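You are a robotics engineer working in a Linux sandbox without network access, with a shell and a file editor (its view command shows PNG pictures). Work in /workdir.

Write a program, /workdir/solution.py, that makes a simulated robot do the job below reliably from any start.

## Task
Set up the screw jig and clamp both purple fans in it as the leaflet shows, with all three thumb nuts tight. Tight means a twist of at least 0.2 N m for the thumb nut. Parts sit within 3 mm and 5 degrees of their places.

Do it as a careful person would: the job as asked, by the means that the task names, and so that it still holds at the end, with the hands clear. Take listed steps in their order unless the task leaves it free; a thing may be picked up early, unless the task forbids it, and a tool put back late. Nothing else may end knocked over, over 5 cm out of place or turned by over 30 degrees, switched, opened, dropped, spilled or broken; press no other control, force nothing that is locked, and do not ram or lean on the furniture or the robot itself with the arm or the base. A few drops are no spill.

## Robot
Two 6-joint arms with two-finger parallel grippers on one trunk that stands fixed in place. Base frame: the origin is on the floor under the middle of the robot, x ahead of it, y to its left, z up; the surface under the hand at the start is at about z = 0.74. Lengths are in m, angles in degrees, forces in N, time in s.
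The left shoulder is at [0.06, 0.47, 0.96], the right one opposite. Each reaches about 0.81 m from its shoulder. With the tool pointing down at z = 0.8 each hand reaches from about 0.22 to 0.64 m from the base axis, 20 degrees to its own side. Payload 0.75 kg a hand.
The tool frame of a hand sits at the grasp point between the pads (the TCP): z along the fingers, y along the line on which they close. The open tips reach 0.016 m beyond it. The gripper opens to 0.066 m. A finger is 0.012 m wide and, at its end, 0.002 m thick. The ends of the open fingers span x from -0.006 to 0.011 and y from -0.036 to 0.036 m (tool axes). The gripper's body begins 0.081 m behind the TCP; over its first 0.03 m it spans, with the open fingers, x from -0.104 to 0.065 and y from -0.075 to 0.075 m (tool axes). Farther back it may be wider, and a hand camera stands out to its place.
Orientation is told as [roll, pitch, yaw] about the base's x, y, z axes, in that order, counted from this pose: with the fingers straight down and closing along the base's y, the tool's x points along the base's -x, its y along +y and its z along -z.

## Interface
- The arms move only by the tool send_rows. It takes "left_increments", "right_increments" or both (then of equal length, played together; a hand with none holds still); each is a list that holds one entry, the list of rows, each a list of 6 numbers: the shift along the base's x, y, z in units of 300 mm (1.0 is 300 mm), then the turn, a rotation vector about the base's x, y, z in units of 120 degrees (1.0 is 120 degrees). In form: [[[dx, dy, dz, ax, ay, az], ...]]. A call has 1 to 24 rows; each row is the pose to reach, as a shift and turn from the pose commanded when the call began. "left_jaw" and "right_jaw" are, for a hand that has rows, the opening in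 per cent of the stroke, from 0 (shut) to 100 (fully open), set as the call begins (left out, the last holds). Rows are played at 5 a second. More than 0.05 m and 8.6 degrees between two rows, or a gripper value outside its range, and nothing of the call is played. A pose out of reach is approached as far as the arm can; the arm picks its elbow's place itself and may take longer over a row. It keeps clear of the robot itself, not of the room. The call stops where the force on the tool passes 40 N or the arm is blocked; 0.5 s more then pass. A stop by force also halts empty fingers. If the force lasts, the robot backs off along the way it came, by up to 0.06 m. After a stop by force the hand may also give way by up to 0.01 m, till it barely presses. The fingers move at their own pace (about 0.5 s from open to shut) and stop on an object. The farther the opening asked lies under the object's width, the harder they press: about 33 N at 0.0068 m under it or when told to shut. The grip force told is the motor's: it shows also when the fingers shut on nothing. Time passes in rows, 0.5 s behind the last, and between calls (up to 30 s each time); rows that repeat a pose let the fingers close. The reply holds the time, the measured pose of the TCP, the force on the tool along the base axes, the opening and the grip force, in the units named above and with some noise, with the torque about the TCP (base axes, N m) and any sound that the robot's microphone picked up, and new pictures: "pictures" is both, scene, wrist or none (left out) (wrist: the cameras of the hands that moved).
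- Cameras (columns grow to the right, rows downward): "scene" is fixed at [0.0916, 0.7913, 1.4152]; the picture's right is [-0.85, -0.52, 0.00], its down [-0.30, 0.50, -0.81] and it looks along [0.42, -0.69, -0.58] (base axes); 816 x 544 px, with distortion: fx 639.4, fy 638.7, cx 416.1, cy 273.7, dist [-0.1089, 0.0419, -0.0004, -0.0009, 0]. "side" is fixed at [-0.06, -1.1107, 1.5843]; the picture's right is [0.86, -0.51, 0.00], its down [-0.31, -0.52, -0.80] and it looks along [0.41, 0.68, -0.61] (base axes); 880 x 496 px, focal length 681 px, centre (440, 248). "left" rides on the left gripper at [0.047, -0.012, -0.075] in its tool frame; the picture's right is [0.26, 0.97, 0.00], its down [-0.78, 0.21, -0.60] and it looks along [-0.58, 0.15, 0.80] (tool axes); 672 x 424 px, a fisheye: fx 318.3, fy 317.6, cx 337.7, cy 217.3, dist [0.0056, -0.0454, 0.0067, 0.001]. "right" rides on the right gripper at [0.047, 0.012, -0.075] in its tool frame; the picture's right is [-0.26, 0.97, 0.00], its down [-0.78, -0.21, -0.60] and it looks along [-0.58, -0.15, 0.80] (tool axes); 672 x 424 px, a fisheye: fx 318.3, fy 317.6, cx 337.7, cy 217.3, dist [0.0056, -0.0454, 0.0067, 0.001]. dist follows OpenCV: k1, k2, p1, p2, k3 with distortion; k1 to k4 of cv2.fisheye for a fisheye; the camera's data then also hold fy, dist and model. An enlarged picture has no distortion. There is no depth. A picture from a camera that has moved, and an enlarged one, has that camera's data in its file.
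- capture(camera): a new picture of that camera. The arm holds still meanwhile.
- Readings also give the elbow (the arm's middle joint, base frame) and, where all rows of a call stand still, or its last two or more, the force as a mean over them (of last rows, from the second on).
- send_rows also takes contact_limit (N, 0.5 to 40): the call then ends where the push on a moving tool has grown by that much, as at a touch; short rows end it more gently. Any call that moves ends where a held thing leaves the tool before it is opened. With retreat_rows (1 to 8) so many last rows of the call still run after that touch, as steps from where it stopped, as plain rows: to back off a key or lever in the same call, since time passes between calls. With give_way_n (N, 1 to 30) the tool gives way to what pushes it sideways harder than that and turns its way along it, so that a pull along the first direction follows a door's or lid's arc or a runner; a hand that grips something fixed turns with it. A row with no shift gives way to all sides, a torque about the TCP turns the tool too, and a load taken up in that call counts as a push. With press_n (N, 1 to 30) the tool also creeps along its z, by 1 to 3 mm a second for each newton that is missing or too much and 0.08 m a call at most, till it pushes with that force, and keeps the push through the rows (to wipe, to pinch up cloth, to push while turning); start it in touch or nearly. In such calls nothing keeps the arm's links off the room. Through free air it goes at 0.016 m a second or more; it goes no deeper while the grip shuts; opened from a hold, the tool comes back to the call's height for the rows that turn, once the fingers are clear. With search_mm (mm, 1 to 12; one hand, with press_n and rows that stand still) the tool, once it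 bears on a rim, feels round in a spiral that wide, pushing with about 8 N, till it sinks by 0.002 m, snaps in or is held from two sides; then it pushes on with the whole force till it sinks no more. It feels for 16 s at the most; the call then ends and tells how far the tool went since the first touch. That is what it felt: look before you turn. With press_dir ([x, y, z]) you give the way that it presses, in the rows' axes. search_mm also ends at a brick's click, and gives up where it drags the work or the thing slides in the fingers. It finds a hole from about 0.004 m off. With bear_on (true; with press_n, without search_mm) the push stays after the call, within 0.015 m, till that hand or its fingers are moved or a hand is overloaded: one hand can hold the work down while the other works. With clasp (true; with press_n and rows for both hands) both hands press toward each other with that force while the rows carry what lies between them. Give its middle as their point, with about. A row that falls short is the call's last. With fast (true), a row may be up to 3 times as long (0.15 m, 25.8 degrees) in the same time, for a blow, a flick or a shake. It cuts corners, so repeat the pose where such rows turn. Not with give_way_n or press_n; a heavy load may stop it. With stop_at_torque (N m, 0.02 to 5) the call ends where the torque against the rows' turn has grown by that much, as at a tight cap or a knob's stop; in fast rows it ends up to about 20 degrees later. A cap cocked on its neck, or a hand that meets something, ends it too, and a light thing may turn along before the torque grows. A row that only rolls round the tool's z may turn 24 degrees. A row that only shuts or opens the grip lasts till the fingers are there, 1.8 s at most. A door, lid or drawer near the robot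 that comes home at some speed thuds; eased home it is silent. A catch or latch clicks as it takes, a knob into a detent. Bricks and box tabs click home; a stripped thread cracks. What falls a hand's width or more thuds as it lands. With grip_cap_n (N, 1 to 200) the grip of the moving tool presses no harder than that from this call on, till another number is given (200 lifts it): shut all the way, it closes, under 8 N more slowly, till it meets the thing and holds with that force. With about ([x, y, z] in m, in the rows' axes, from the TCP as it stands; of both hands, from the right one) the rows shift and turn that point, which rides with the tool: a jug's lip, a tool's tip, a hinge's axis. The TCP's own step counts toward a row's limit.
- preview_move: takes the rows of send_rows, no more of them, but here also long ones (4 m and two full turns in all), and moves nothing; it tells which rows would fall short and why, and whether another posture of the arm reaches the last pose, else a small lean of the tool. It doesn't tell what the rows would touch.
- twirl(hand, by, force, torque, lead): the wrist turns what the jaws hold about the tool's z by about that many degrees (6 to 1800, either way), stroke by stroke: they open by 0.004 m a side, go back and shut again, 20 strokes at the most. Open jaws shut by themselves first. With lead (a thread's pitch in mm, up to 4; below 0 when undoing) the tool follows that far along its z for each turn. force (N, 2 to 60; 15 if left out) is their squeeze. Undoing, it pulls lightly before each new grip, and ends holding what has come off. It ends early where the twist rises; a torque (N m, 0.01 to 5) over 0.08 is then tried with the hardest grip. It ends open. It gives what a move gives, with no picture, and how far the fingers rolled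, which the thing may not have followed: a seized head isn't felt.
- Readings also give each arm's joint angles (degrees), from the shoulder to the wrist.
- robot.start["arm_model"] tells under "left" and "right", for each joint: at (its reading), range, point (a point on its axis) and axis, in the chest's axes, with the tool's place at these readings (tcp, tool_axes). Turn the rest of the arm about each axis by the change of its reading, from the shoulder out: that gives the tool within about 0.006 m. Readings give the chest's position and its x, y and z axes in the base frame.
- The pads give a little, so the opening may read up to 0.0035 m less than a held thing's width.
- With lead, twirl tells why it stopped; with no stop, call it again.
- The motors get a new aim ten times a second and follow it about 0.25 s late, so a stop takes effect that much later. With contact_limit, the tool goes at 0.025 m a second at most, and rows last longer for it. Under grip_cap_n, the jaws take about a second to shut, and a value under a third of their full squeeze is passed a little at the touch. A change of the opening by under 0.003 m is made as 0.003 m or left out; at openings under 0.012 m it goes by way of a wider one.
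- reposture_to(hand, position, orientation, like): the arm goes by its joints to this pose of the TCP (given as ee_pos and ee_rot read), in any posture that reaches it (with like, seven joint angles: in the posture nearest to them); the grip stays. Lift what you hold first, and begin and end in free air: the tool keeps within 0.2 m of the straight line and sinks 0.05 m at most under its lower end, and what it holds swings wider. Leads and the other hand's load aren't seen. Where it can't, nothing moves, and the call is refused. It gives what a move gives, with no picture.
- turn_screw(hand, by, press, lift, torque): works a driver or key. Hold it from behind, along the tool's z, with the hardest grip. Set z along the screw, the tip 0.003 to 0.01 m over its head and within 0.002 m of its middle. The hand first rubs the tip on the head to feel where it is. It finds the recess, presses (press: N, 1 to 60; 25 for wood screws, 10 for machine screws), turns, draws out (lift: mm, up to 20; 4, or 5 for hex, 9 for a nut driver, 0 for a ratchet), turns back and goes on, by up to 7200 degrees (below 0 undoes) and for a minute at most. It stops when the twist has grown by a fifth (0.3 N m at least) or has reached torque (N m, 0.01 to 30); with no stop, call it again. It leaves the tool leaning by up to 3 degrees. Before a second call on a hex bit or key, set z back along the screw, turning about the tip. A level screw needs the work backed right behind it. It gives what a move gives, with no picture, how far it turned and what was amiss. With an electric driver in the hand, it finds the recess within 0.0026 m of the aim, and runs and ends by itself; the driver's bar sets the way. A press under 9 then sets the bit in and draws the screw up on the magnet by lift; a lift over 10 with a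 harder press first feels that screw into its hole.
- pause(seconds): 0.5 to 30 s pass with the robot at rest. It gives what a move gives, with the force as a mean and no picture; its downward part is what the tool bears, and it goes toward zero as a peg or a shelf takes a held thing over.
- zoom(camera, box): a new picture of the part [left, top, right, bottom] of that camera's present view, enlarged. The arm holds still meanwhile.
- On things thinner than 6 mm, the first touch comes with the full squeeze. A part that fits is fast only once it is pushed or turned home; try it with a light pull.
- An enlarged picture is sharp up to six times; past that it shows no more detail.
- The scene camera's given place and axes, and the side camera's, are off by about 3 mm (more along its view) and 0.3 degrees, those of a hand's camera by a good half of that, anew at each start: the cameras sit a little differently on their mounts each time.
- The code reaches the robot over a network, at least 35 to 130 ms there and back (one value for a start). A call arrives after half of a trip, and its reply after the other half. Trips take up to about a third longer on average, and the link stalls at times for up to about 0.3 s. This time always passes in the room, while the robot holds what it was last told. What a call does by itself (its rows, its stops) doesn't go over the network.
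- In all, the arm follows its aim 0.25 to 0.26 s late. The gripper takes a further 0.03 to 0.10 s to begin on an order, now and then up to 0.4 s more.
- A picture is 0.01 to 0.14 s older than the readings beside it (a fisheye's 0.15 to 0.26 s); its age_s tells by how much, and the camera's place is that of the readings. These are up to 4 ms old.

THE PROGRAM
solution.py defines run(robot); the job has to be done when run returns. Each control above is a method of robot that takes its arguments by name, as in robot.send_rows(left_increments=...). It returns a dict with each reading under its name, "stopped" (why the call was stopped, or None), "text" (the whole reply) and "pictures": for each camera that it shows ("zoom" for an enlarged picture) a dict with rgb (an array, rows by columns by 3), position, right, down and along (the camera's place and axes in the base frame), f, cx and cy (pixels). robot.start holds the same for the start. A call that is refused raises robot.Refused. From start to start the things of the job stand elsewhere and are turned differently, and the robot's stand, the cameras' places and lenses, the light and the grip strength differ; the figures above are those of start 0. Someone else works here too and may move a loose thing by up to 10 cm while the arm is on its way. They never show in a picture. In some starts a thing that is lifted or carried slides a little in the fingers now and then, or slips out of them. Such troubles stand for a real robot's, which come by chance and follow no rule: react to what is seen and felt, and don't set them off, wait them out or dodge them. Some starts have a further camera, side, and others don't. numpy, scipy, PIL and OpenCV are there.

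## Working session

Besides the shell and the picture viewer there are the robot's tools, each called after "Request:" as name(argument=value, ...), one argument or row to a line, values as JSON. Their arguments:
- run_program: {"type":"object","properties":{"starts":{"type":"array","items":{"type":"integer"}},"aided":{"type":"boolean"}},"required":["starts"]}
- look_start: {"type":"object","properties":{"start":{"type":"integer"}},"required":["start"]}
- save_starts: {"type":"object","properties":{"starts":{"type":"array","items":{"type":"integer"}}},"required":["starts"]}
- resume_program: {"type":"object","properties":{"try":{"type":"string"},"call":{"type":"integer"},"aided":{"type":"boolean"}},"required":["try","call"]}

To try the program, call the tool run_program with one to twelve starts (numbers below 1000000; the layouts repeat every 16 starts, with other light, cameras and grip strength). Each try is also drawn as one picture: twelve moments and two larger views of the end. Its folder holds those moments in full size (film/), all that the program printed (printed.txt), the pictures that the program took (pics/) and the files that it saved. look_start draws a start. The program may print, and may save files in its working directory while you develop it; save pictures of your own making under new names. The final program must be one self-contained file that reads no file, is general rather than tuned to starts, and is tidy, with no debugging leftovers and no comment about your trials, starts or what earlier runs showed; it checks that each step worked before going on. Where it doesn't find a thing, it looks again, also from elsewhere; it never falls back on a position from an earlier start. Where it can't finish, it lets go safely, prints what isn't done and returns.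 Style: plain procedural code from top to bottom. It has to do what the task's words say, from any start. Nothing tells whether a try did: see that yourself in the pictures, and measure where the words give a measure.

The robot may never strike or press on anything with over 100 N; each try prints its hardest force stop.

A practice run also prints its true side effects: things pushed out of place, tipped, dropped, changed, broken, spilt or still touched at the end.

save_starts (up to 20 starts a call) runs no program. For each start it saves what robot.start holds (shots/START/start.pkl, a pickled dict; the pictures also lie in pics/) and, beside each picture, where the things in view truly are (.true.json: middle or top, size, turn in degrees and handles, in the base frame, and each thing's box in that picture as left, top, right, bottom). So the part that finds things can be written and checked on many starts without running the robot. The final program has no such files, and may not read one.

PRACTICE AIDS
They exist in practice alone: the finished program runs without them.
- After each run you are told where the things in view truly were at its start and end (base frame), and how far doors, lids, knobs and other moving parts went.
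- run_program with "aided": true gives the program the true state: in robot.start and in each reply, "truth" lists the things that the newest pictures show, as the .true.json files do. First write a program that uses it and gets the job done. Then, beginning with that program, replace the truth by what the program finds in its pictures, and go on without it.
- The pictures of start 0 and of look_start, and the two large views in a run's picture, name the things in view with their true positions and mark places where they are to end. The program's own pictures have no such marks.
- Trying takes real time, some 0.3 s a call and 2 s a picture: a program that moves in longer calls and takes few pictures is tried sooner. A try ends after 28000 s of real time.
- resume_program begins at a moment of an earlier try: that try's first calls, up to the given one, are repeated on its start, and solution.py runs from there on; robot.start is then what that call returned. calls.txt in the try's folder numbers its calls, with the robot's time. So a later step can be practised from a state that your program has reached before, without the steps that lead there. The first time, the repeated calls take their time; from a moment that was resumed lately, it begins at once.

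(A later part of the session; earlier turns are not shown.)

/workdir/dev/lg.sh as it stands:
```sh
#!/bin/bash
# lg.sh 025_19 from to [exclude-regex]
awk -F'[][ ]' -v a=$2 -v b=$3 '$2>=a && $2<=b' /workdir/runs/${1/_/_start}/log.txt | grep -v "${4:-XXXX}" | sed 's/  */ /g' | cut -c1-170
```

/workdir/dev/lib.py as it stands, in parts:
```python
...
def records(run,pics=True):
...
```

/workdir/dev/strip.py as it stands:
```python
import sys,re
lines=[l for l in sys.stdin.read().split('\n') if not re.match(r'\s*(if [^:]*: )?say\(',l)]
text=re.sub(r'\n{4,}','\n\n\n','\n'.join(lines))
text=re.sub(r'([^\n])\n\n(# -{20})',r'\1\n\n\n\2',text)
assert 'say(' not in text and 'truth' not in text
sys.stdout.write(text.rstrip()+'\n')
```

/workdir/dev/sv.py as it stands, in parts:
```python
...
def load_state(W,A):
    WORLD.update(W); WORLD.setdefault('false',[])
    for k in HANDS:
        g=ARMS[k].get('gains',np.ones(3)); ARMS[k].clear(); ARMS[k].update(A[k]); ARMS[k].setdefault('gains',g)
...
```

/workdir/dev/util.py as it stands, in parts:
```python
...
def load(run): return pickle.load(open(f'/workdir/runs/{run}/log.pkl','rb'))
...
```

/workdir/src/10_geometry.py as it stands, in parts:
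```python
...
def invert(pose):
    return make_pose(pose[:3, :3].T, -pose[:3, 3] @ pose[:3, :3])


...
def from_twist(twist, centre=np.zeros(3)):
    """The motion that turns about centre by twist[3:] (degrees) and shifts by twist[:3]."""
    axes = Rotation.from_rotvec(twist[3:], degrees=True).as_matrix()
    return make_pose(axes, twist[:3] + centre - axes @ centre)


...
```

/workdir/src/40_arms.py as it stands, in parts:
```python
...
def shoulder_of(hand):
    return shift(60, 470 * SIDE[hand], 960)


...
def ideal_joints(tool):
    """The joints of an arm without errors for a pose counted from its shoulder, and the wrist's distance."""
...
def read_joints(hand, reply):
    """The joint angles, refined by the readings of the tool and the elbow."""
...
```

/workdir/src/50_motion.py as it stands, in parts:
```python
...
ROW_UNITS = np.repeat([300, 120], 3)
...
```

Request:
resume_program(
  try="025_start33",
  call=482,
)

```text
start 33: the program ran to its end; ended at 856 s after 47 calls; force stops 0; side effects: none; picture: runs/027_start33/film.png
truly, at the start (base frame, m): jig plate middle [0.495, 0.05, 0.781], turned -90.0 degrees; locating pin middle [0.357, 0.523, 0.76], turned 93.0 degrees; guide bush middle [0.548, 0.538, 0.75], turned -21.0 degrees; locating pin middle [0.418, 0.233, 0.76], turned 105.0 degrees; guide bush middle [0.455, 0.41, 0.75], turned -1.0 degrees; locating pin middle [0.305, 0.133, 0.76], turned 155.0 degrees; guide bush middle [0.334, 0.013, 0.75], turned 167.0 degrees; locating pin middle [0.671, 0.177, 0.76], turned 72.0 degrees; guide bush middle [0.326, 0.061, 0.75], turned 8.0 degrees; handle saddle middle [0.425, -0.432, 0.749], turned -53.0 degrees; purple hand fan middle [0.565, 0.289, 0.761],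 turned -86.0 degrees; spacer sleeve middle [0.548, -0.37, 0.756], turned -168.0 degrees; handle saddle middle [0.331, -0.219, 0.749], turned -106.0 degrees; purple hand fan middle [0.585, 0.428, 0.761], turned -90.0 degrees; spacer sleeve middle [0.638, -0.388, 0.756], turned -147.0 degrees; tail stop middle [0.688, -0.353, 0.75], turned -83.0 degrees
truly, at the end (base frame, m): jig plate middle [0.495, 0.05, 0.781], turned -90.0 degrees; locating pin middle [0.587, 0.149, 0.766], turned 115.0 degrees; guide bush middle [0.434, -0.002, 0.801], turned -105.0 degrees; locating pin middle [0.588, 0.074, 0.766], turned 166.0 degrees; guide bush middle [0.433, 0.122, 0.801], turned 120.0 degrees; locating pin middle [0.588, -0.05, 0.766], turned 123.0 degrees; guide bush middle [0.434, -0.022, 0.801], turned 165.0 degrees; locating pin middle [0.588, 0.025, 0.766], turned 59.0 degrees; guide bush middle [0.433, 0.101, 0.801], turned 15.0 degrees; handle saddle middle [0.434, 0.112, 0.767], turned -90.0 degrees; purple hand fan middle [0.504, -0.012, 0.779], turned -90.0 degrees; spacer sleeve middle [0.433, 0.168, 0.774], turned -88.0 degrees; handle saddle middle [0.434, -0.012, 0.767], turned -90.0 degrees; purple hand fan middle [0.503, 0.111, 0.779], turned -90.0 degrees; spacer sleeve middle [0.434, -0.068, 0.774], turned -85.0 degrees; tail stop middle [0.399, 0.05, 0.768], turned -90.0 degrees
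SystemError('dev stop')
```

Request:
resume_program(
  try="025_start27",
  call=472,
)

```text
start 27: the program ran to its end; ended at 963 s after 106 calls; force stops 0; side effects: none; picture: runs/028_start27/film.png
truly, at the start (base frame, m): jig plate middle [0.469, 0.069, 0.781], turned -179.0 degrees; locating pin middle [0.237, 0.212, 0.76], turned 33.0 degrees; guide bush middle [0.355, 0.273, 0.75], turned 37.0 degrees; locating pin middle [0.407, 0.257, 0.76], turned -75.0 degrees; guide bush middle [0.572, 0.248, 0.75], turned -137.0 degrees; locating pin middle [0.311, 0.282, 0.76], turned -27.0 degrees; guide bush middle [0.439, 0.227, 0.75], turned 78.0 degrees; locating pin middle [0.531, 0.225, 0.76], turned -126.0 degrees; guide bush middle [0.25, 0.405, 0.75], turned -157.0 degrees; handle saddle middle [0.267, 0.003, 0.749], turned 167.0 degrees; purple hand fan middle [0.512, 0.344, 0.761], turned -87.0 degrees; spacer sleeve middle [0.362, -0.208, 0.756], turned 49.0 degrees; handle saddle middle [0.287, -0.291, 0.749], turned 106.0 degrees; purple hand fan middle [0.475, 0.496, 0.761], turned -73.0 degrees; spacer sleeve middle [0.333, -0.364, 0.756], turned 115.0 degrees; tail stop middle [0.473, -0.262, 0.75], turned 151.0 degrees
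truly, at the end (base frame, m): jig plate middle [0.469, 0.069, 0.781], turned -179.0 degrees; locating pin middle [0.372, -0.026, 0.766], turned 130.0 degrees; guide bush middle [0.416, 0.129, 0.801], turned 20.0 degrees; locating pin middle [0.496, -0.023, 0.766], turned 170.0 degrees; guide bush middle [0.539, 0.132, 0.801], turned -157.0 degrees; locating pin middle [0.447, -0.024, 0.766], turned -122.0 degrees; guide bush middle [0.519, 0.131, 0.801], turned 81.0 degrees; locating pin middle [0.571, -0.021, 0.766], turned 127.0 degrees; guide bush middle [0.395, 0.128, 0.801], turned -43.0 degrees; handle saddle middle [0.529, 0.132, 0.767], turned 1.0 degrees; purple hand fan middle [0.53, 0.064, 0.779], turned -179.0 degrees; spacer sleeve middle [0.35, 0.127, 0.774], turned -21.0 degrees; handle saddle middle [0.406, 0.128, 0.767], turned -178.0 degrees; purple hand fan middle [0.408, 0.06, 0.779], turned -178.0 degrees; spacer sleeve middle [0.586, 0.133, 0.774], turned -170.0 degrees; tail stop middle [0.467, 0.165, 0.768], turned 1.0 degrees
SystemError('dev stop')
```

```bash
cd /workdir; python3 dev/sum.py 027; python3 dev/sum.py 028; dev/lg.sh 027_33 0 999 'settle\|lock\|near\|way' | head -40;  dev/lg.sh 028_27 0 999 | grep 'slide\|home\|MARK'
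```

```text
027_start33 [529 856] real 206.31 cpu 9.68 MB 125 | 482:bushL125> 503:bushL45w4 529:clam[Error dev stop]
028_start27 [578 963] real 320.94 cpu 19.04 MB 123 | 472:bushL10w4[nothome] 504:bushL10 525:bushL0 545:bushL20w4[nothome] 578:clam[Error dev stop]
[482 775] RESUMED /workdir/runs/025_start33/snap_0482.pkl
[482 775] MARK bush
[482 775] plan left 17.64 False [ 8.7 0. 1.3 0. 125. 0. ] [486.6 509.6 759.5] [342.5 209.4 747.5] False
[486 784] locate 0.88 73 1.56 1.0 [-1.5 0.4 -0.2 -0.1 0. 0. ]
[490 790] gripped 13.7 [-0.1 0.2 0.4 0.1 -0.2 0. ]
[492 791] held 0.87 66 [-0.5 0.2 -0.1 -0.2 -0.5 0.2] 0.86
[495 800] held 0.88 69 [ 0.2 -0. -0.4 0.1 0.7 -0.1] 0.9
[497 803] slide 0 [-0.8 0.9 1.2 0.2 0.7 -0.3] [-4.9 3.8 8.9]
[499 804] held 0.86 65 [ 0.1 0. 0. 0.1 0.7 -0.1] 0.9
[499 804] home True [-1.9 1.6 1. 1.1 0.6 -0.8] 2.14
[503 808] locate 0.7 56 1.39 1.0 [ 1.9 -1.8 -0.5 -0. -0. 1.3]
[503 808] identify bush 1.27 [341.8 198.2 747.5] [-1. 0. 0.] None
[503 808] MARK bush
[503 808] plan left 12.18 True [11.6 0. 22.8 0. 45. 0. ] [344.2 207.7 747.5] [454.9 139.6 791. ] False
[507 819] locate 0.88 80 1.56 1.0 [-1.4 -0.1 -0.6 0. 0. -0.2]
[511 824] gripped 13.7 [-0.2 -1.1 0.5 0. 0.1 0.1]
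[513 826] held 1.0 85 [-0.1 0.3 -1.4 -0. -0.5 -0. ] 1.0
[515 831] held 1.0 87 [ 0.7 -0.1 -0.5 0. 1.3 0. ] 1.0
[518 835] slide 0 [ 1. -0.8 -3.4 -0.1 -0. -0.2] [-2.6 2.3 2.4]
[519 836] slide 0 [-0.1 -0.1 -2.2 0.1 -0. -0.2] [-7.1 5.5 10.8]
[520 840] slide 1 [-0.7 0.3 -2.1 0.5 -0.2 0. ] [-7. 7.8 13.9]
[521 844] slide 2 [-0.7 0.5 -2.2 0.7 -0.2 0.1] [-2.9 7.7 19.9]
[522 848] slide 3 [-0.7 0.5 -2. 0.9 -0.2 0.1] [ 1.9 5.2 18.8]
[523 852] slide 4 [-0.7 0.6 -2. 0.9 -0.2 0.1] [ 1. 5.5 18.9]
[525 853] held 0.99 87 [ 0.2 -0. -0.4 -0. 0.1 -0. ] 1.0
[525 853] home True [-0.5 0.6 -2.5 1.1 -0.4 0. ] 2.47
[529 856] check bush 0.98 85 0.58 0.46
[529 856] MARK clamp bar
[529 856] Error dev stop
[529 856] real 206.31 cpu 9.68 MB 125
[472 811] MARK bush
[485 830] slide 0 [-1.8 1.5 -9.2 0.5 0.1 0.1] [ 7.6 -5.3 1.3]
[486 834] slide 1 [ 1. -0.7 -8.3 0.2 0.1 0.2] [ 2.5 -1.2 -4. ]
[487 837] slide 2 [ 0.7 1.4 -11.3 0.4 0.2 0.2] [ 2.9 -3.1 -1. ]
[488 841] slide 3 [ -1. 1.6 -12.5 0.6 0.6 0.2] [ 5.4 -3.1 0.4]
[489 845] slide 4 [ -1.1 1. -15.4 0.7 0.9 -0.3] [ 2.2 -1.5 -0.3]
[491 846] home False [ -0.8 0.7 -15.6 2.2 3. -0.3] 15.65
[497 853] slide 0 [ 0.2 0.3 -5.6 0.1 0.2 0. ] [ 2.4 -2.3 1.8]
[498 854] slide 0 [ 0.2 0.4 -0.7 0. 0.2 0. ] [-0.1 0.5 2. ]
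[500 855] home True [ 0.4 0.3 -0.6 0.3 0.5 0. ] 0.61
[504 859] MARK bush
[518 877] slide 0 [ 0.3 0.3 -4.4 0.2 0.3 0.2] [ 1.7 -2.2 2. ]
[519 878] slide 0 [-0.1 0.1 0.4 -0. 0.1 0.2] [-8.5 6.1 2.8]
[521 879] home True [ 0.5 -0.4 -0.5 -1. -1.8 0.2] 0.54
[525 883] MARK bush
[538 902] slide 0 [-1.1 1.6 -5. 0.3 0.2 0. ] [ 0.3 -0.5 2.8]
[539 904] slide 0 [-0.4 0.9 0.9 0.3 0.2 0. ] [-0.7 0.7 4. ]
[541 905] home True [-0.5 0.9 0.9 -1.1 -0.4 0.1] 1.26
[545 908] MARK bush
[560 934] slide 0 [-1.2 2.7 -8.1 0.8 0.7 0.1] [-4.8 4.7 7.6]
[561 938] slide 1 [-1.2 2.5 -8.3 0.7 0.7 0. ] [ 1.2 -2.4 4.4]
[562 942] slide 2 [-1.6 2.2 -7.9 1. 1. 0.2] [ 1.1 -2.9 8.3]
[563 946] slide 3 [-0.4 0.8 -7.7 1.3 1.1 0.1] [-1. -1.3 7.5]
[564 950] slide 4 [-0.6 0.9 -6.8 1.4 1.4 -0.1] [-0.3 -0.4 10.2]
[566 951] home False [-1.4 3. -9.2 2.5 1.8 -0.3] 9.17
[571 958] slide 0 [ 0.2 0.3 -4.8 0.2 0.1 0.2] [ 2.7 -0.9 2.4]
[572 959] slide 0 [0. 0.5 0.7 0.1 0.3 0. ] [ 0.4 -0.1 4.6]
[574 960] home True [-0.5 0.7 0.9 0.5 1.3 0.1] 0.89
[578 963] MARK clamp bar
```

```bash
cd /workdir && cat > dev/q9.py <<'E'
exec(open('/workdir/dev/sv.py').read())
R=records('028_start27',False)
W,A,n,c=pickle.load(open('runs/028_start27/snap_0472.pkl','rb')); load_state(W,A); aim=A['left']['aim']
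for i,(n,kw,d) in enumerate(R):
    if n=='send_rows' and 'left_increments' in kw:
        rows=[from_twist(np.array(r)*ROW_UNITS,aim[:3,3])@aim for r in kw['left_increments'][0]]; aim=rows[-1]
        js=np.array([ideal_joints(invert(shoulder_of('left'))@p)[0] for p in rows])
        if 482<=i+472<=500 or 557<=i+472<=565: print(i+472,'aim',aim[:3,3].round(1),'at',np.round(d['left_ee_pos'],4)*1000,'ja',js[-1,:3].round(1),'max',js[:,1].max().round(1),'j',read_joints('left',d)[:3].round(1),np.round(d['left_ft_force']))
E
python3 dev/q9.py
```

```text
482 aim [543.  127.2 840.8] at [540.2 128.4 837.8] ja [-34.6  47.9 -32.3] max 47.9 j [-34.5  47.9 -31.8] [-8.  6. -1.]
484 aim [547.6 128.5 857.9] at [541.9 129.2 832.3] ja [-34.3  44.9 -29.6] max 44.9 j [-34.3  47.7 -30.1] [10. -7. -1.]
485 aim [546.8 126.8 847.9] at [543.3 128.2 830. ] ja [-34.5  45.7 -29.1] max 45.7 j [-34.3  47.6 -29.4] [ 8. -5.  1.]
486 aim [545.6 127.8 851.9] at [540.6 130.4 829. ] ja [-34.5  45.1 -28.6] max 45.3 j [-34.3  47.  -28.1] [ 2. -1. -4.]
487 aim [546.3 127.3 848.9] at [540.7 128.3 832.1] ja [-34.5  45.5 -28.8] max 45.9 j [-34.5  47.  -28.6] [ 3. -3. -1.]
488 aim [546.8 128.2 845.9] at [542.4 128.2 833.3] ja [-34.4  45.6 -28.5] max 46.3 j [-34.4  46.8 -28.5] [ 5. -3.  0.]
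489 aim [546.1 129.3 843.9] at [542.3 129.  836.3] ja [-34.4  45.5 -27.9] max 46.4 j [-34.4  46.3 -28.1] [ 2. -2. -0.]
490 aim [547.  126.5 859.9] at [541.3 129.7 836.6] ja [-34.5  44.1 -28.3] max 44.1 j [-34.4  46.3 -28.1] [ 2. -2. -3.]
492 aim [547.1 126.3 875.2] at [539.5 129.6 844.9] ja [-34.5  43.2 -29.6] max 43.7 j [-34.4  45.7 -28.8] [-1.  1. -4.]
493 aim [544.6 127.7 842.2] at [540.6 130.7 839.2] ja [-34.7  49.4 -35.8] max 49.4 j [-34.4  48.9 -34.3] [-9.  7. -1.]
495 aim [546.1 126.5 836.3] at [543.2 127.4 836.1] ja [-34.8  50.  -35.8] max 50.0 j [-34.6  49.7 -35. ] [-4.  2.  1.]
496 aim [542.6 129.8 829.8] at [541.  129.4 828.8] ja [-34.7  49.9 -34.3] max 49.9 j [-34.6  49.8 -33.8] [ 5. -1.  3.]
497 aim [542.9 130.  823. ] at [541.2 129.4 825.5] ja [-34.7  50.5 -34.1] max 50.5 j [-34.6  49.8 -33.2] [ 2. -2.  2.]
498 aim [543.2 130.2 818.1] at [541.3 129.4 820.6] ja [-34.7  50.9 -33.9] max 50.9 j [-34.7  50.3 -33.1] [-0.  0.  2.]
499 aim [542.6 129.7 820.3] at [541.3 129.4 820.1] ja [-34.8  50.5 -33.6] max 50.5 j [-34.7  50.3 -33. ] [ 4. -3.  2.]
557 aim [393.6 124.5 841.9] at [390.2 126.4 842.7] ja [-49.2  23.5  14.1] max 23.5 j [-49.1  23.   14.7] [-3.  4.  0.]
559 aim [395.4 124.6 835.8] at [393.  125.9 838. ] ja [-49.4  24.5  14. ] max 24.5 j [-49.2  23.8  14.6] [-1.  2.  2.]
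560 aim [396.  124.  825.3] at [394.  124.1 831.5] ja [-49.4  25.9  14. ] max 25.9 j [-49.4  24.8  14.5] [-5.  5.  8.]
561 aim [395.2 125.9 829.3] at [394.  124.3 831.7] ja [-49.3  25.1  14.4] max 25.3 j [-49.4  24.8  14.5] [ 1. -2.  4.]
562 aim [394.3 127.6 826.3] at [394.2 124.6 831.2] ja [-49.2  25.2  15. ] max 25.5 j [-49.4  24.6  15. ] [ 1. -3.  8.]
563 aim [393.2 129.2 823.3] at [393.1 126.2 831. ] ja [-49.2  25.3  15.5] max 25.7 j [-49.3  24.3  15.7] [-1. -1.  8.]
564 aim [392.9 129.8 821.3] at [393.  126.2 830. ] ja [-49.2  25.5  15.7] max 26.0 j [-49.4  24.3  15.9] [-0. -0. 10.]
565 aim [395.7 124.1 828.8] at [394.1 124.5 830.5] ja [-49.5  24.8  15.7] max 24.8 j [-49.4  24.3  16. ] [ 0. -1.  0.]
```

```bash
cd /workdir; ls src dev; wc -l src/*.py; cat build.sh
```

```text
dev:
base.py
body.pkl
cache2_023_start10.pkl
cache2_023_start11.pkl
cache2_023_start2.pkl
cache2_023_start6.pkl
cache_011_start14.pkl
cache_011_start18.pkl
cache_011_start3.pkl
cache_011_start4.pkl
cache_011_start6.pkl
cache_011_start8.pkl
cam.py
colours.pkl
dim.py
e2.py
e3.py
e4.py
e5.py
e8.py
e9.py
ed.py
f1.py
f2.py
f3.py
f4.py
g1.py
g2.py
g3.py
h1.py
h10.py
h2.py
h3.py
h4.py
h5.py
h6.py
h7.py
h8.py
h9.py
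kin.py
lg.sh
lib.py
lint.py
m1.py
m10.py
m11.py
m12.pkl
m12.py
m13.pkl
m13.py
m14.pkl
m14.py
m2.pkl
m2.py
m3.py
m4.py
m5.py
m6.py
m7.py
m8.py
m9.py
n1.py
pics.py
q1.py
q2.py
q3.py
q4.py
q5.py
q6.py
q7.py
q8.py
q9.py
stop.py
strip.py
sum.py
sv.py
t1.py
t10.py
t11.py
t12.py
t13.py
t2.py
t3.py
t4.py
t5.pkl
t5.py
t6.py
t7.py
t8.py
t9.py
util.py
vis0.py
wrap.py
x1.py
x2.py
x3.py
x4.py
x5.py
x6.py
x7.py
x8.py
x9.py

src:
10_geometry.py
20_shapes.py
30_vision.py
40_arms.py
50_motion.py
60_scene.py
70_plan.py
75_travel.py
80_survey.py
82_tracking.py
85_handling.py
90_nuts.py
95_run.py
    80 src/10_geometry.py
   206 src/20_shapes.py
   229 src/30_vision.py
   143 src/40_arms.py
   149 src/50_motion.py
   334 src/60_scene.py
   297 src/70_plan.py
    92 src/75_travel.py
    58 src/80_survey.py
    65 src/82_tracking.py
   305 src/85_handling.py
    95 src/90_nuts.py
    72 src/95_run.py
  2125 total
#!/bin/bash
# build.sh            -> final solution ; build.sh dev [extra files] -> with the development wrapper
cd /workdir
if [ "$1" = dev ]; then shift; cat src/*.py "$@" dev/wrap.py > solution.py; else cat src/*.py | python3 dev/strip.py > solution.py; fi
python3 -m py_compile solution.py && wc -l solution.py
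```

```bash
cd /workdir; cat src/85_handling.py src/50_motion.py
```

```text
# ---------------------------------------------------------------- picking

def locate(hand, thing):
    """The motion that brings a loose thing to where the hand's camera sees it; None if it is gone or lies another way."""
    view, others, shape = look(hand), everything(thing), SHAPES[thing['kind']]
    sigmas = (4, 4, 4, 4, 4, 4) if thing.get('leaning') else (2.5 + shape['radius'] / 20, 3, 0.5, 0.2, 0.2, 3)
    seen = refit(view, thing, sigmas, others, 2 * tool_doubt(hand, view['joints'], middle(thing)))
    say('  locate', seen['share'], seen['count'], seen['score'], seen['shown'], to_twist(seen['motion'], middle(thing)))
    there = convincing(thing['kind'], seen, 0.65) and seen['score'] > 1
    if there:
        thing.update(seen['thing'])
    if there and seen['score'] < 1.45 and 'entry' not in thing:
        other = identify(view, [thing['kind']], project(view, apply(thing['pose'], shape['cloud'])), others, True)
        if other and angle_between(other['pose'][2, :3], thing['pose'][2, :3]) > 7 and thing.get('doubted', 0) < 2:
            thing.update(other, leaning=other.get('leaning'), doubted=thing.get('doubted', 0) + 1)
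            say('NOTE lies otherwise', thing['pose'][2, :3])
            return None
    if not there:
        forget(thing)
        lose(thing['kind'], middle(thing))
    refresh(view)
    return seen['motion'] if is_loose(thing) else None


def settle(hand, goal, allowed, pace=12):
    """Goes straight to a pose, and again while it misses by more than allowed."""
    trim = ARMS[hand]['trim']
    for _ in range(4):
        if not follow(hand, line_to(hand, goal), pace):
            return False
        miss = norm(difference(goal, tool_of(hand))[:3])
        say('  settle', difference(goal, tool_of(hand)))
        if miss < allowed:
            break
    if miss > 2.5 * allowed:
        ARMS[hand]['trim'] = trim
    return miss <= 2.5 * allowed


def let_go(hand):
    """Takes the strain off the arm, opens the fingers and lifts them clear."""
    arm = ARMS[hand]
    follow(hand, [arm['joints']], learn=0)
    set_gap(hand, opening(arm['held']['width']))
    arm['held'] = None
    rise(hand, LET_GO)


def holds(hand):
    return -4.5 < ARMS[hand]['gap'] - ARMS[hand]['held']['width'] < 3.5


def measure_held(hand, view):
    """Fits the part in the fingers, within wider and wider doubts. Tells whether the view shows it."""
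    view, held = placed(view), ARMS[hand]['held']
    kind, part, results = held['kind'], held_things(hand, view['tool'])[0], []
    for slip, pivot, enough in ((2, 2.5, 0.8), (6, 7, 0.6), (14, 17, 0), (40, 17, 0)):
        doubt = doubt_about(part, view['tool'], (slip, 0.15 * slip, min(slip, 14), 0.4 * pivot, pivot, 0.3 * pivot))
        results.append(best_fit(view, [part], everything(), doubt, 0.8, 2))
        if any(convincing(kind, result) and result['share'] > enough for result in results):
            break
    result = max(results, key=lambda result: (convincing(kind, result), result['share'] * result['count']))
    pose = invert(view['tool']) @ result['motion'] @ part['pose']
    if kind in ROUND:
        pose = pose @ turn('z', bearing(pose[1, :3]) - 90)
    say('  held', result['share'], result['count'], difference(pose, held['pose']), result['ends'])
    if convincing(kind, result):
        held['pose'] = pose
    return convincing(kind, result)


def pick(plan, lift):
    """Tells whether the part is in the hand and off the ground."""
    thing, grip, take = plan['thing'], plan['grip'], plan['take']
    hand, tool = grip['hand'], take['pose'] @ grip['pose']
    if not travel(hand, backed_off(tool)):
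        return False
    set_gap(hand, STROKE if room_for(hand, tool_of(hand), STROKE, everything()) > 4 else take['gap'])
    motion = locate(hand, thing)
    if motion is None or norm(difference(motion @ tool, tool)[:3]) > 25:
        return False
    tool = motion @ tool
    thing['failed'] = thing.get('failed', ()) + (plan['number'],)
    if min(room_for(hand, backed_off(tool, share), take['gap'], everything(thing)) for share in (0, 0.5)) < -2.5:
        return False
    set_gap(hand, take['gap'])
    if not (settle(hand, backed_off(tool, 0.45), 3 if take['gap'] - grip['width'] > 8 else 1.5) and settle(hand, tool, 2.2, 8)):
        rise(hand, LET_GO)
        return False
    set_gap(hand, 0)
    ARMS[hand]['held'] = dict(thing_at(thing['kind'], invert(grip['pose'])), width=grip['width'], moves=thing.get('moves', 0))
    say('  gripped', ARMS[hand]['gap'], difference(tool, tool_of(hand)))
    if not holds(hand):
        ARMS[hand]['held']['width'] = max(grip['width'], ARMS[hand]['gap'])
        empty = ARMS[hand]['gap'] < 3
        let_go(hand)
        refresh(look(hand))
        if empty and is_loose(thing) and len(thing['failed']) > 1:
            forget(thing)
            WORLD['false'].append(thing_at(thing['kind'], thing['pose']))
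        return False
    forget(thing)
    return rise(hand, lift) and holds(hand) and measure_held(hand, look(hand))


# ---------------------------------------------------------------- placing

def held_pose(hand):
    return tool_of(hand) @ ARMS[hand]['held']['pose']


def held_grip(hand):
    return {'hand': hand, 'pose': invert(ARMS[hand]['held']['pose']), 'cost': 0, 'width': ARMS[hand]['held']['width']}


def part_miss(hand, put):
    """How the held part's foot would have to move to sit at put."""
    return difference(put, held_pose(hand))


def lower_to(hand, put, height, pace, learn=1):
    return follow(hand, line_to(hand, shift(0, 0, height) @ put @ held_grip(hand)['pose']), pace, learn)


def wiggle(hand, put, radius, depth):
    """Bears down a little harder, draws towards the seat and circles, so that a chamfer can lead the part in."""
    arm = ARMS[hand]
    miss = part_miss(hand, put) * SIDEWAYS * 0.7
    swing = 0 if arm['held']['kind'] in ROUND else 0.4 * np.degrees(radius / SHAPES[arm['held']['kind']]['radius'])
    centre = apply(arm['aim'] @ invert(tool_of(hand)), put[:3, 3])
    aims = []
    for row in range(1, 18):
        size, angle = min(1, row / 3, (17 - row) / 3), row * np.pi / 4
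        circling = size * np.array([radius * np.cos(angle), radius * np.sin(angle), 0, 0, 0, swing * np.sin(0.6 * angle)])
        aims.append(from_twist(circling + miss + (0, 0, -depth, 0, 0, 0), centre) @ arm['aim'])
    arm['trim'] = arm['trim'] + miss
    return play(hand, aims)


def slide_home(hand, put, entry):
    """Lowers the part from its entry to its seat, and wiggles wherever it sticks.

    A short part would tip in the fingers if it were dragged far, so it is eased off for that.
    """
    arm, height, stuck = ARMS[hand], entry + 1, 0
    trim, depths = arm['trim'], ()
    while stuck < (5 if entry else 1):
        before = height
        if stuck == 1:
            aside = arm['held']['kind'] in ('bush', 'nut') and norm(part_miss(hand, put)[:2]) > 2
            depths = (-4, 3, 3, 2) if aside else (3, 3, 0, 0)
        if stuck:
            moving = wiggle(hand, put, 1 + stuck - (depths[0] < 0), depths[stuck - 1])
        else:
            moving = lower_to(hand, put, max(height - 7, -4), 3.6, SIDEWAYS)
        height = -part_miss(hand, put)[2]
        say('  slide', stuck, part_miss(hand, put), arm['force'])
        WORLD['drift'] += 0.15 * (entry > 0) + 3 * (not moving)
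        if height < 1.3 or not moving:
            break
        stuck = 0 if height < before - 3 else stuck + 1
    arm['trim'] = trim
    follow(hand, [arm['joints']], learn=0)


def off_seat(pose, put, kind):
    """How far the corners of a part lie from their places, at the most."""
    shape = SHAPES[kind]
    corners = box(*np.c_[shape['low'], shape['high']]) * ((0, 0, 1) if kind in ROUND else (1, 1, 1))
    return np.abs(apply(pose, corners) - apply(put, corners)).max()


def best_put(hand, put, entry):
    """Of the like poses at a place, the one that best suits the part as it lies in the fingers, or None."""
    place = station(ARMS[hand]['held']['kind'], put, entry, everything(), [held_grip(hand)], True)
    return best_stance(dict(place, **{'least room': -1.5}), 0, False).get('pose')


def hover(hand, put, entry):
    """Brings the held part over its place, as low as leaves room to spare."""
    tools = [shift(0, 0, entry + HOVER + more) @ put @ held_grip(hand)['pose'] for more in range(0, 37, 6)]
    tool = next((tool for tool in tools if room_for(hand, tool, ARMS[hand]['gap'], everything()) >= 7), tools[-1])
    return follow(hand, line_to(hand, tool), 8) if norm(difference(tool, tool_of(hand))) < 25 else travel(hand, tool)


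def close_in(hand, put, entry):
    """Lowers the held part, in corrected steps, to just over its entry."""
    for height in [*np.arange(-part_miss(hand, put)[2] - 9, entry + 9, -9), entry + 4, entry + 3, entry + 2.5]:
        if not lower_to(hand, put, height, 5):
            return False
        say('  near', part_miss(hand, put))
        if height < entry + 5 and off_seat(shift(0, 0, part_miss(hand, put)[2]) @ held_pose(hand), put, ARMS[hand]['held']['kind']) < 1.3:
            break
    return True


def place(hand, put, entry):
    """Brings the held part to a seat (entry above 0) or a free spot and lets it go there. Tells whether it did."""
    kind, at_first = ARMS[hand]['held']['kind'], ARMS[hand]['held']['pose']
    for attempt in range(5):
        put = best_put(hand, put, entry)
        if put is None or not hover(hand, put, entry):
            return False
        view, before, expected = look(hand), WORLD['plate'], put @ held_grip(hand)['pose']
        locked = lock_on_plate(view)
        WORLD['drift'] += LOST_PLATE * (not locked)
        measured = holds(hand) and measure_held(hand, view)
        if not entry:
            refresh(view)
        put = WORLD['plate'] @ invert(before) @ put if entry else put
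        if not (locked and measured if entry else ARMS[hand]['gap'] > 5) or clearance([thing_at(kind, put)], WORLD['loose'], 2) < 2:
            return False
        if norm(difference(put @ held_grip(hand)['pose'], expected)) > 10:
            continue
        if not close_in(hand, put, entry):
            return False
        slide_home(hand, put, entry)
        if ARMS[hand]['gap'] < 5:
            return False
        measure_held(hand, look(hand))
        height, off = -part_miss(hand, put)[2], off_seat(held_pose(hand), put, kind)
        say('  home', height < 3 and off < 4, part_miss(hand, put), off)
        if height < 3 and off < 4 or not entry and (attempt or height < 4):
            let_go(hand)
            return True
        rise(hand, entry + HOVER + 8 - height)
        if angle_between(ARMS[hand]['held']['pose'][:3, 2], at_first[:3, 2]) > 15:
            break
    return False


def sits_in_seat(view, part):
    view, part = placed(view), moved([part], WORLD['plate'])[0]
    kind, put = part['kind'], part['pose']
    doubt = doubt_about(part, put, (1.5, 1.5, 1.5, 1, 1, 1)) * (kind not in ROUND) + doubt_about(part, put, (1, 1, 1, 0.5, 0.5, 0))
    result = best_fit(view, [part], all_but(put), doubt)
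    off, (match, _) = off_seat(result['motion'] @ put, put, kind), overlap(view, part, all_but(put))
    say('  check', kind, result['share'], result['count'], off, match)
    return off < 3 and (result['share'] > 0.45 and result['count'] > 15 and match > 0.5 or result['share'] > 0.8 and result['count'] > 50)


def note_seat(hand, kind, seat):
    """Takes note of a part that was let go in its seat, if a picture from here or from another side shows it there."""
    WORLD['seated'].append(dict(thing_at(kind, seat), seat=seat))
    view, count = look(hand), len(known(kind))
    lock_on_plate(view)
    for side in range(3):
        view = look_at(apply(WORLD['plate'], seat[:3, 3]), side - 1) if side else view
        if view and sits_in_seat(view, WORLD['seated'][-1]):
            return
    WORLD['seated'].pop()
    lose(kind, apply(WORLD['plate'], seat[:3, 3]))
    seek(kind, count, False)


def note_spot(hand, spot, moves):
    """Takes note of a part that was set down on its way, where the picture shows it."""
    WORLD['loose'].append(dict(spot, moves=moves))
    count = len(known(spot['kind']))
    locate(hand, WORLD['loose'][-1])
    seek(spot['kind'], count, False)


def tilted_rests(kind, grip):
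    """From a part's nearest rest, further and further towards the way it hangs under an upright hand."""
    hanging = -grip['pose'][:3, 2]
    upward = max((rest[2, :3] for rest in RESTS[kind]), key=lambda upward: upward @ hanging)
    for share in (0.25, 0.5, 1):
        axes = Rotation.align_vectors([(0, 0, 1)], [upward + share * (hanging - upward)])[0].as_matrix()
        yield resting(kind, make_pose(axes, np.zeros(3)))


def set_down(hand):
    """Frees the hand of a part that cannot go on: it is put on the table, as level as the grip allows, or else on what lies below."""
    held, grip = ARMS[hand]['held'], held_grip(hand)
    kind = held['kind']
    spots = (spot for rest in RESTS[kind] + list(tilted_rests(kind, grip))
             for spot in itertools.islice(stopovers(kind, rest, everything(), tool_of(hand)[:3, 3], [grip]), 30)
             if clearance([spot], everything(), 18) >= 18 and best_put(hand, spot['pose'], 0) is not None)
    for spot in itertools.islice(spots, 4):
        if ARMS[hand]['gap'] > 5 and place(hand, spot['pose'], 0):
            note_spot(hand, spot, held['moves'] + 1)
            return
    depth = lowest(moving_things(hand, ARMS[hand]['joints'])) - TABLE
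    follow(hand, line_to(hand, shift(0, 0, -depth) @ tool_of(hand)), 5, 0, contact_limit=10)
    lose(kind, held_pose(hand)[:3, 3])
    let_go(hand)


def recover(hand):
    """After a move that failed: sets down what the hand still holds, and looks for what it has lost."""
    held = ARMS[hand]['held']
    if held:
        count = len(known(held['kind']))
        set_gap(hand, 0)
        say('FAILED while holding', ARMS[hand]['gap'])
        WORLD['drift'] += 1
        if ARMS[hand]['gap'] > 5:
            measure_held(hand, look(hand))
            set_down(hand)
        else:
            lose(held['kind'], held_pose(hand)[:3, 3])
            ARMS[hand]['held'] = None
        seek(held['kind'], count, False)

# ---------------------------------------------------------------- moving
# A joint trails its aim by a lag that depends on the way it last moved. The aims allow for
# these lags, and for a trim that takes up whatever error the readings still show.

WORLD = {}
STROKE = 66
ROW_UNITS = np.repeat([300, 120], 3)
LAGS_ON, LAGS_BACK = (-0.12, 0.21, 0, -0.08, -0.05, -0.12), (0.12, 1.4, 0.6, 0.08, 0.25, 0.14)
TURN_BACK = np.array([0.08, 0.3, 0.15, 0.1, 0.1, 0.1])
SIDEWAYS = np.array([1, 1, 0, 0, 0, 1])


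def take_readings(reply):
    for hand, arm in ARMS.items():
        if hand + '_joint angles' in reply:
            joints = read_joints(hand, reply)
            fade_local_error(hand, norm(joints - arm.get('joints', joints)))
            arm.update(joints=joints, gap=1000 * reply[hand + '_grip_width'], force=np.array(reply[hand + '_ft_force']),
                       torque=np.array(reply[hand + '_wrist_torque']))


def command(control, **arguments):
    reply = getattr(WORLD['robot'], control)(**arguments)
    take_readings(reply)
    return reply


def tool_of(hand):
    return true_frames(hand, ARMS[hand]['joints'])[6]


def aim_for(hand, joints, way):
    lags = np.where(way > 0, LAGS_ON, LAGS_BACK)
    lags[1] *= joint_loads(hand, joints)[1]
    pose = read_frames(hand, joints - lags)[6]
    return from_twist(ARMS[hand]['trim'], pose[:3, 3]) @ pose


def within_reach(hand, aim):
    """The aim, drawn in at the same height if the elbow or the shoulder cannot go that far."""
    inward = (shoulder_of(hand)[:3, 3] - apply(aim, (0, 0, -200))) * (1, 1, 0)
    for _ in range(200):
        joints = ideal_joints(invert(shoulder_of(hand)) @ aim)[0]
        if joints[1] <= STOPS[1, 1] and joints[2] >= STOPS[0, 2]:
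            break
        aim = shift(*0.2 * inward / norm(inward)) @ aim
    return aim


def poses_between(first, last, length, angle=8):
    twist = difference(last, first)
    count = int(max(norm(twist[:3]) / length, norm(twist[3:]) / angle)) + 1
    return [from_twist(twist * (i + 1) / count, first[:3, 3]) @ first for i in range(count)]


def play(hand, aims, **options):
    """Sends aims as rows. Tells whether all of them were played."""
    arm = ARMS[hand]
    steps = [arm['aim']]
    for aim in aims:
        steps += poses_between(steps[-1], within_reach(hand, aim), 46, 8.4)
    for first in range(1, len(steps), 20):
        rows = [(difference(aim, arm['aim']) / ROW_UNITS).tolist() for aim in steps[first:first + 20]]
        reply = command('send_rows', **{hand + '_increments': [rows]}, **options)
        if reply['stopped']:
            arm.update(aim=read_frames(hand, arm['joints'])[6], trim=np.zeros(6))
            return False
        if 'out of reach' in reply['text']:
            arm['aim'] = aim_for(hand, arm['joints'], arm['way'])
            return False
        arm['aim'] = steps[first:first + 20][-1]
    return True


def joint_steps(hand, first, last, pace):
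    """Even steps of the joints in which the tool goes about pace millimetres or 7 degrees at most."""
    poses = [read_frames(hand, joints)[6] for joints in np.linspace(first, last, 5)]
    twists = np.array([difference(b, a) for a, b in zip(poses, poses[1:])])
    count = int(4 * max(norm(twists[:, :3], axis=1).max() / pace, norm(twists[:, 3:], axis=1).max() / 7)) + 1
    return list(np.linspace(first, last, count + 1)[1:])


def follow(hand, path, pace=40, learn=1, **options):
    """Moves through a list of joint readings. learn tells which parts of the miss at the end go into the trim."""
    arm = ARMS[hand]
    aims, last, furthest = [], arm['joints'], arm['joints']
    for goal in path:
        for step in joint_steps(hand, last, goal, pace):
            arm['way'] = np.where((step - furthest) * arm['way'] < -TURN_BACK, -arm['way'], arm['way'])
            furthest = np.where((step - furthest) * arm['way'] > 0, step, furthest)
            aims.append(aim_for(hand, step, arm['way']))
        last = goal
    if not play(hand, aims + aims[-1:], **options):
        return False
    if arm['way'][1] > 0:
        reached = arm['joints'] + np.eye(6)[1] * (last[1] - furthest[1])
        miss = difference(read_frames(hand, last)[6], read_frames(hand, reached)[6])
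        arm['trim'] = arm['trim'] + np.clip(miss * np.repeat([0.75, 0.5], 3) * learn, -8, 8)
    return True


def line_to(hand, goal, start=None):
    """Joints along the straight way to a pose of the tool."""
    return [joints_for(hand, pose) for pose in poses_between(tool_of(hand) if start is None else start, goal, 15, 6)]


def set_gap(hand, gap, **options):
    play(hand, [ARMS[hand]['aim']], **{hand + '_jaw': 100 * min(gap, STROKE) / STROKE}, **options)


# ---------------------------------------------------------------- looking

def placed(view):
    """The view without its colour cast, and with its camera and fingers where the arm's present errors put them."""
    arm, tool = ARMS[view['owner']], true_frames(view['owner'], view['joints'])[6]
    return dict(view, rgb=cv2.transform(view['raw'], np.diag(arm['gains'])), tool=tool, pose=tool @ arm['mount'],
                hand=hand_things(view['owner'], tool, view['gap'])[:2])


def view_of(hand, picture):
    return placed(dict(picture, raw=picture['rgb'], owner=hand, joints=ARMS[hand]['joints'], gap=ARMS[hand]['gap']))


def look(hand):
    return view_of(hand, command('capture', camera=hand)['pictures'][hand])


def find_mount(hand, picture):
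    """Corrects the camera's place on the hand by where it sees the fingers."""
    arm = ARMS[hand]
    given = make_pose(np.array([picture['right'], picture['down'], picture['along']]).T, np.multiply(picture['position'], 1000))
    mount = from_twist(to_twist(invert(read_frames(hand, arm['joints'])[6]) @ given))
    fingers = hand_things(hand, np.eye(4), arm['gap'])[:2]
    best = best_fit(dict(picture, pose=mount, hand=[]), fingers, [], doubt_about(fingers[0], mount, (2, 2, 2, 0.03, 0.03, 0.03)))
    arm['mount'] = invert(best['motion']) @ mount
    return best['share'] > 0.5


def wake_up(robot):
    WORLD.update(robot=robot, plate=shift(0, 0, 0), drift=0, seated=[], loose=[], fixed=[], lost=[], false=[])
    for hand in HANDS:
        ARMS[hand].clear()
        forget_errors(hand)
    take_readings(robot.start)
    for hand, arm in ARMS.items():
        arm.update(trim=np.zeros(6), way=np.ones(6), gains=np.ones(3), held=None, parked=False)
        arm['aim'] = aim_for(hand, arm['joints'], arm['way'])
        find_mount(hand, robot.start['pictures'][hand])
```

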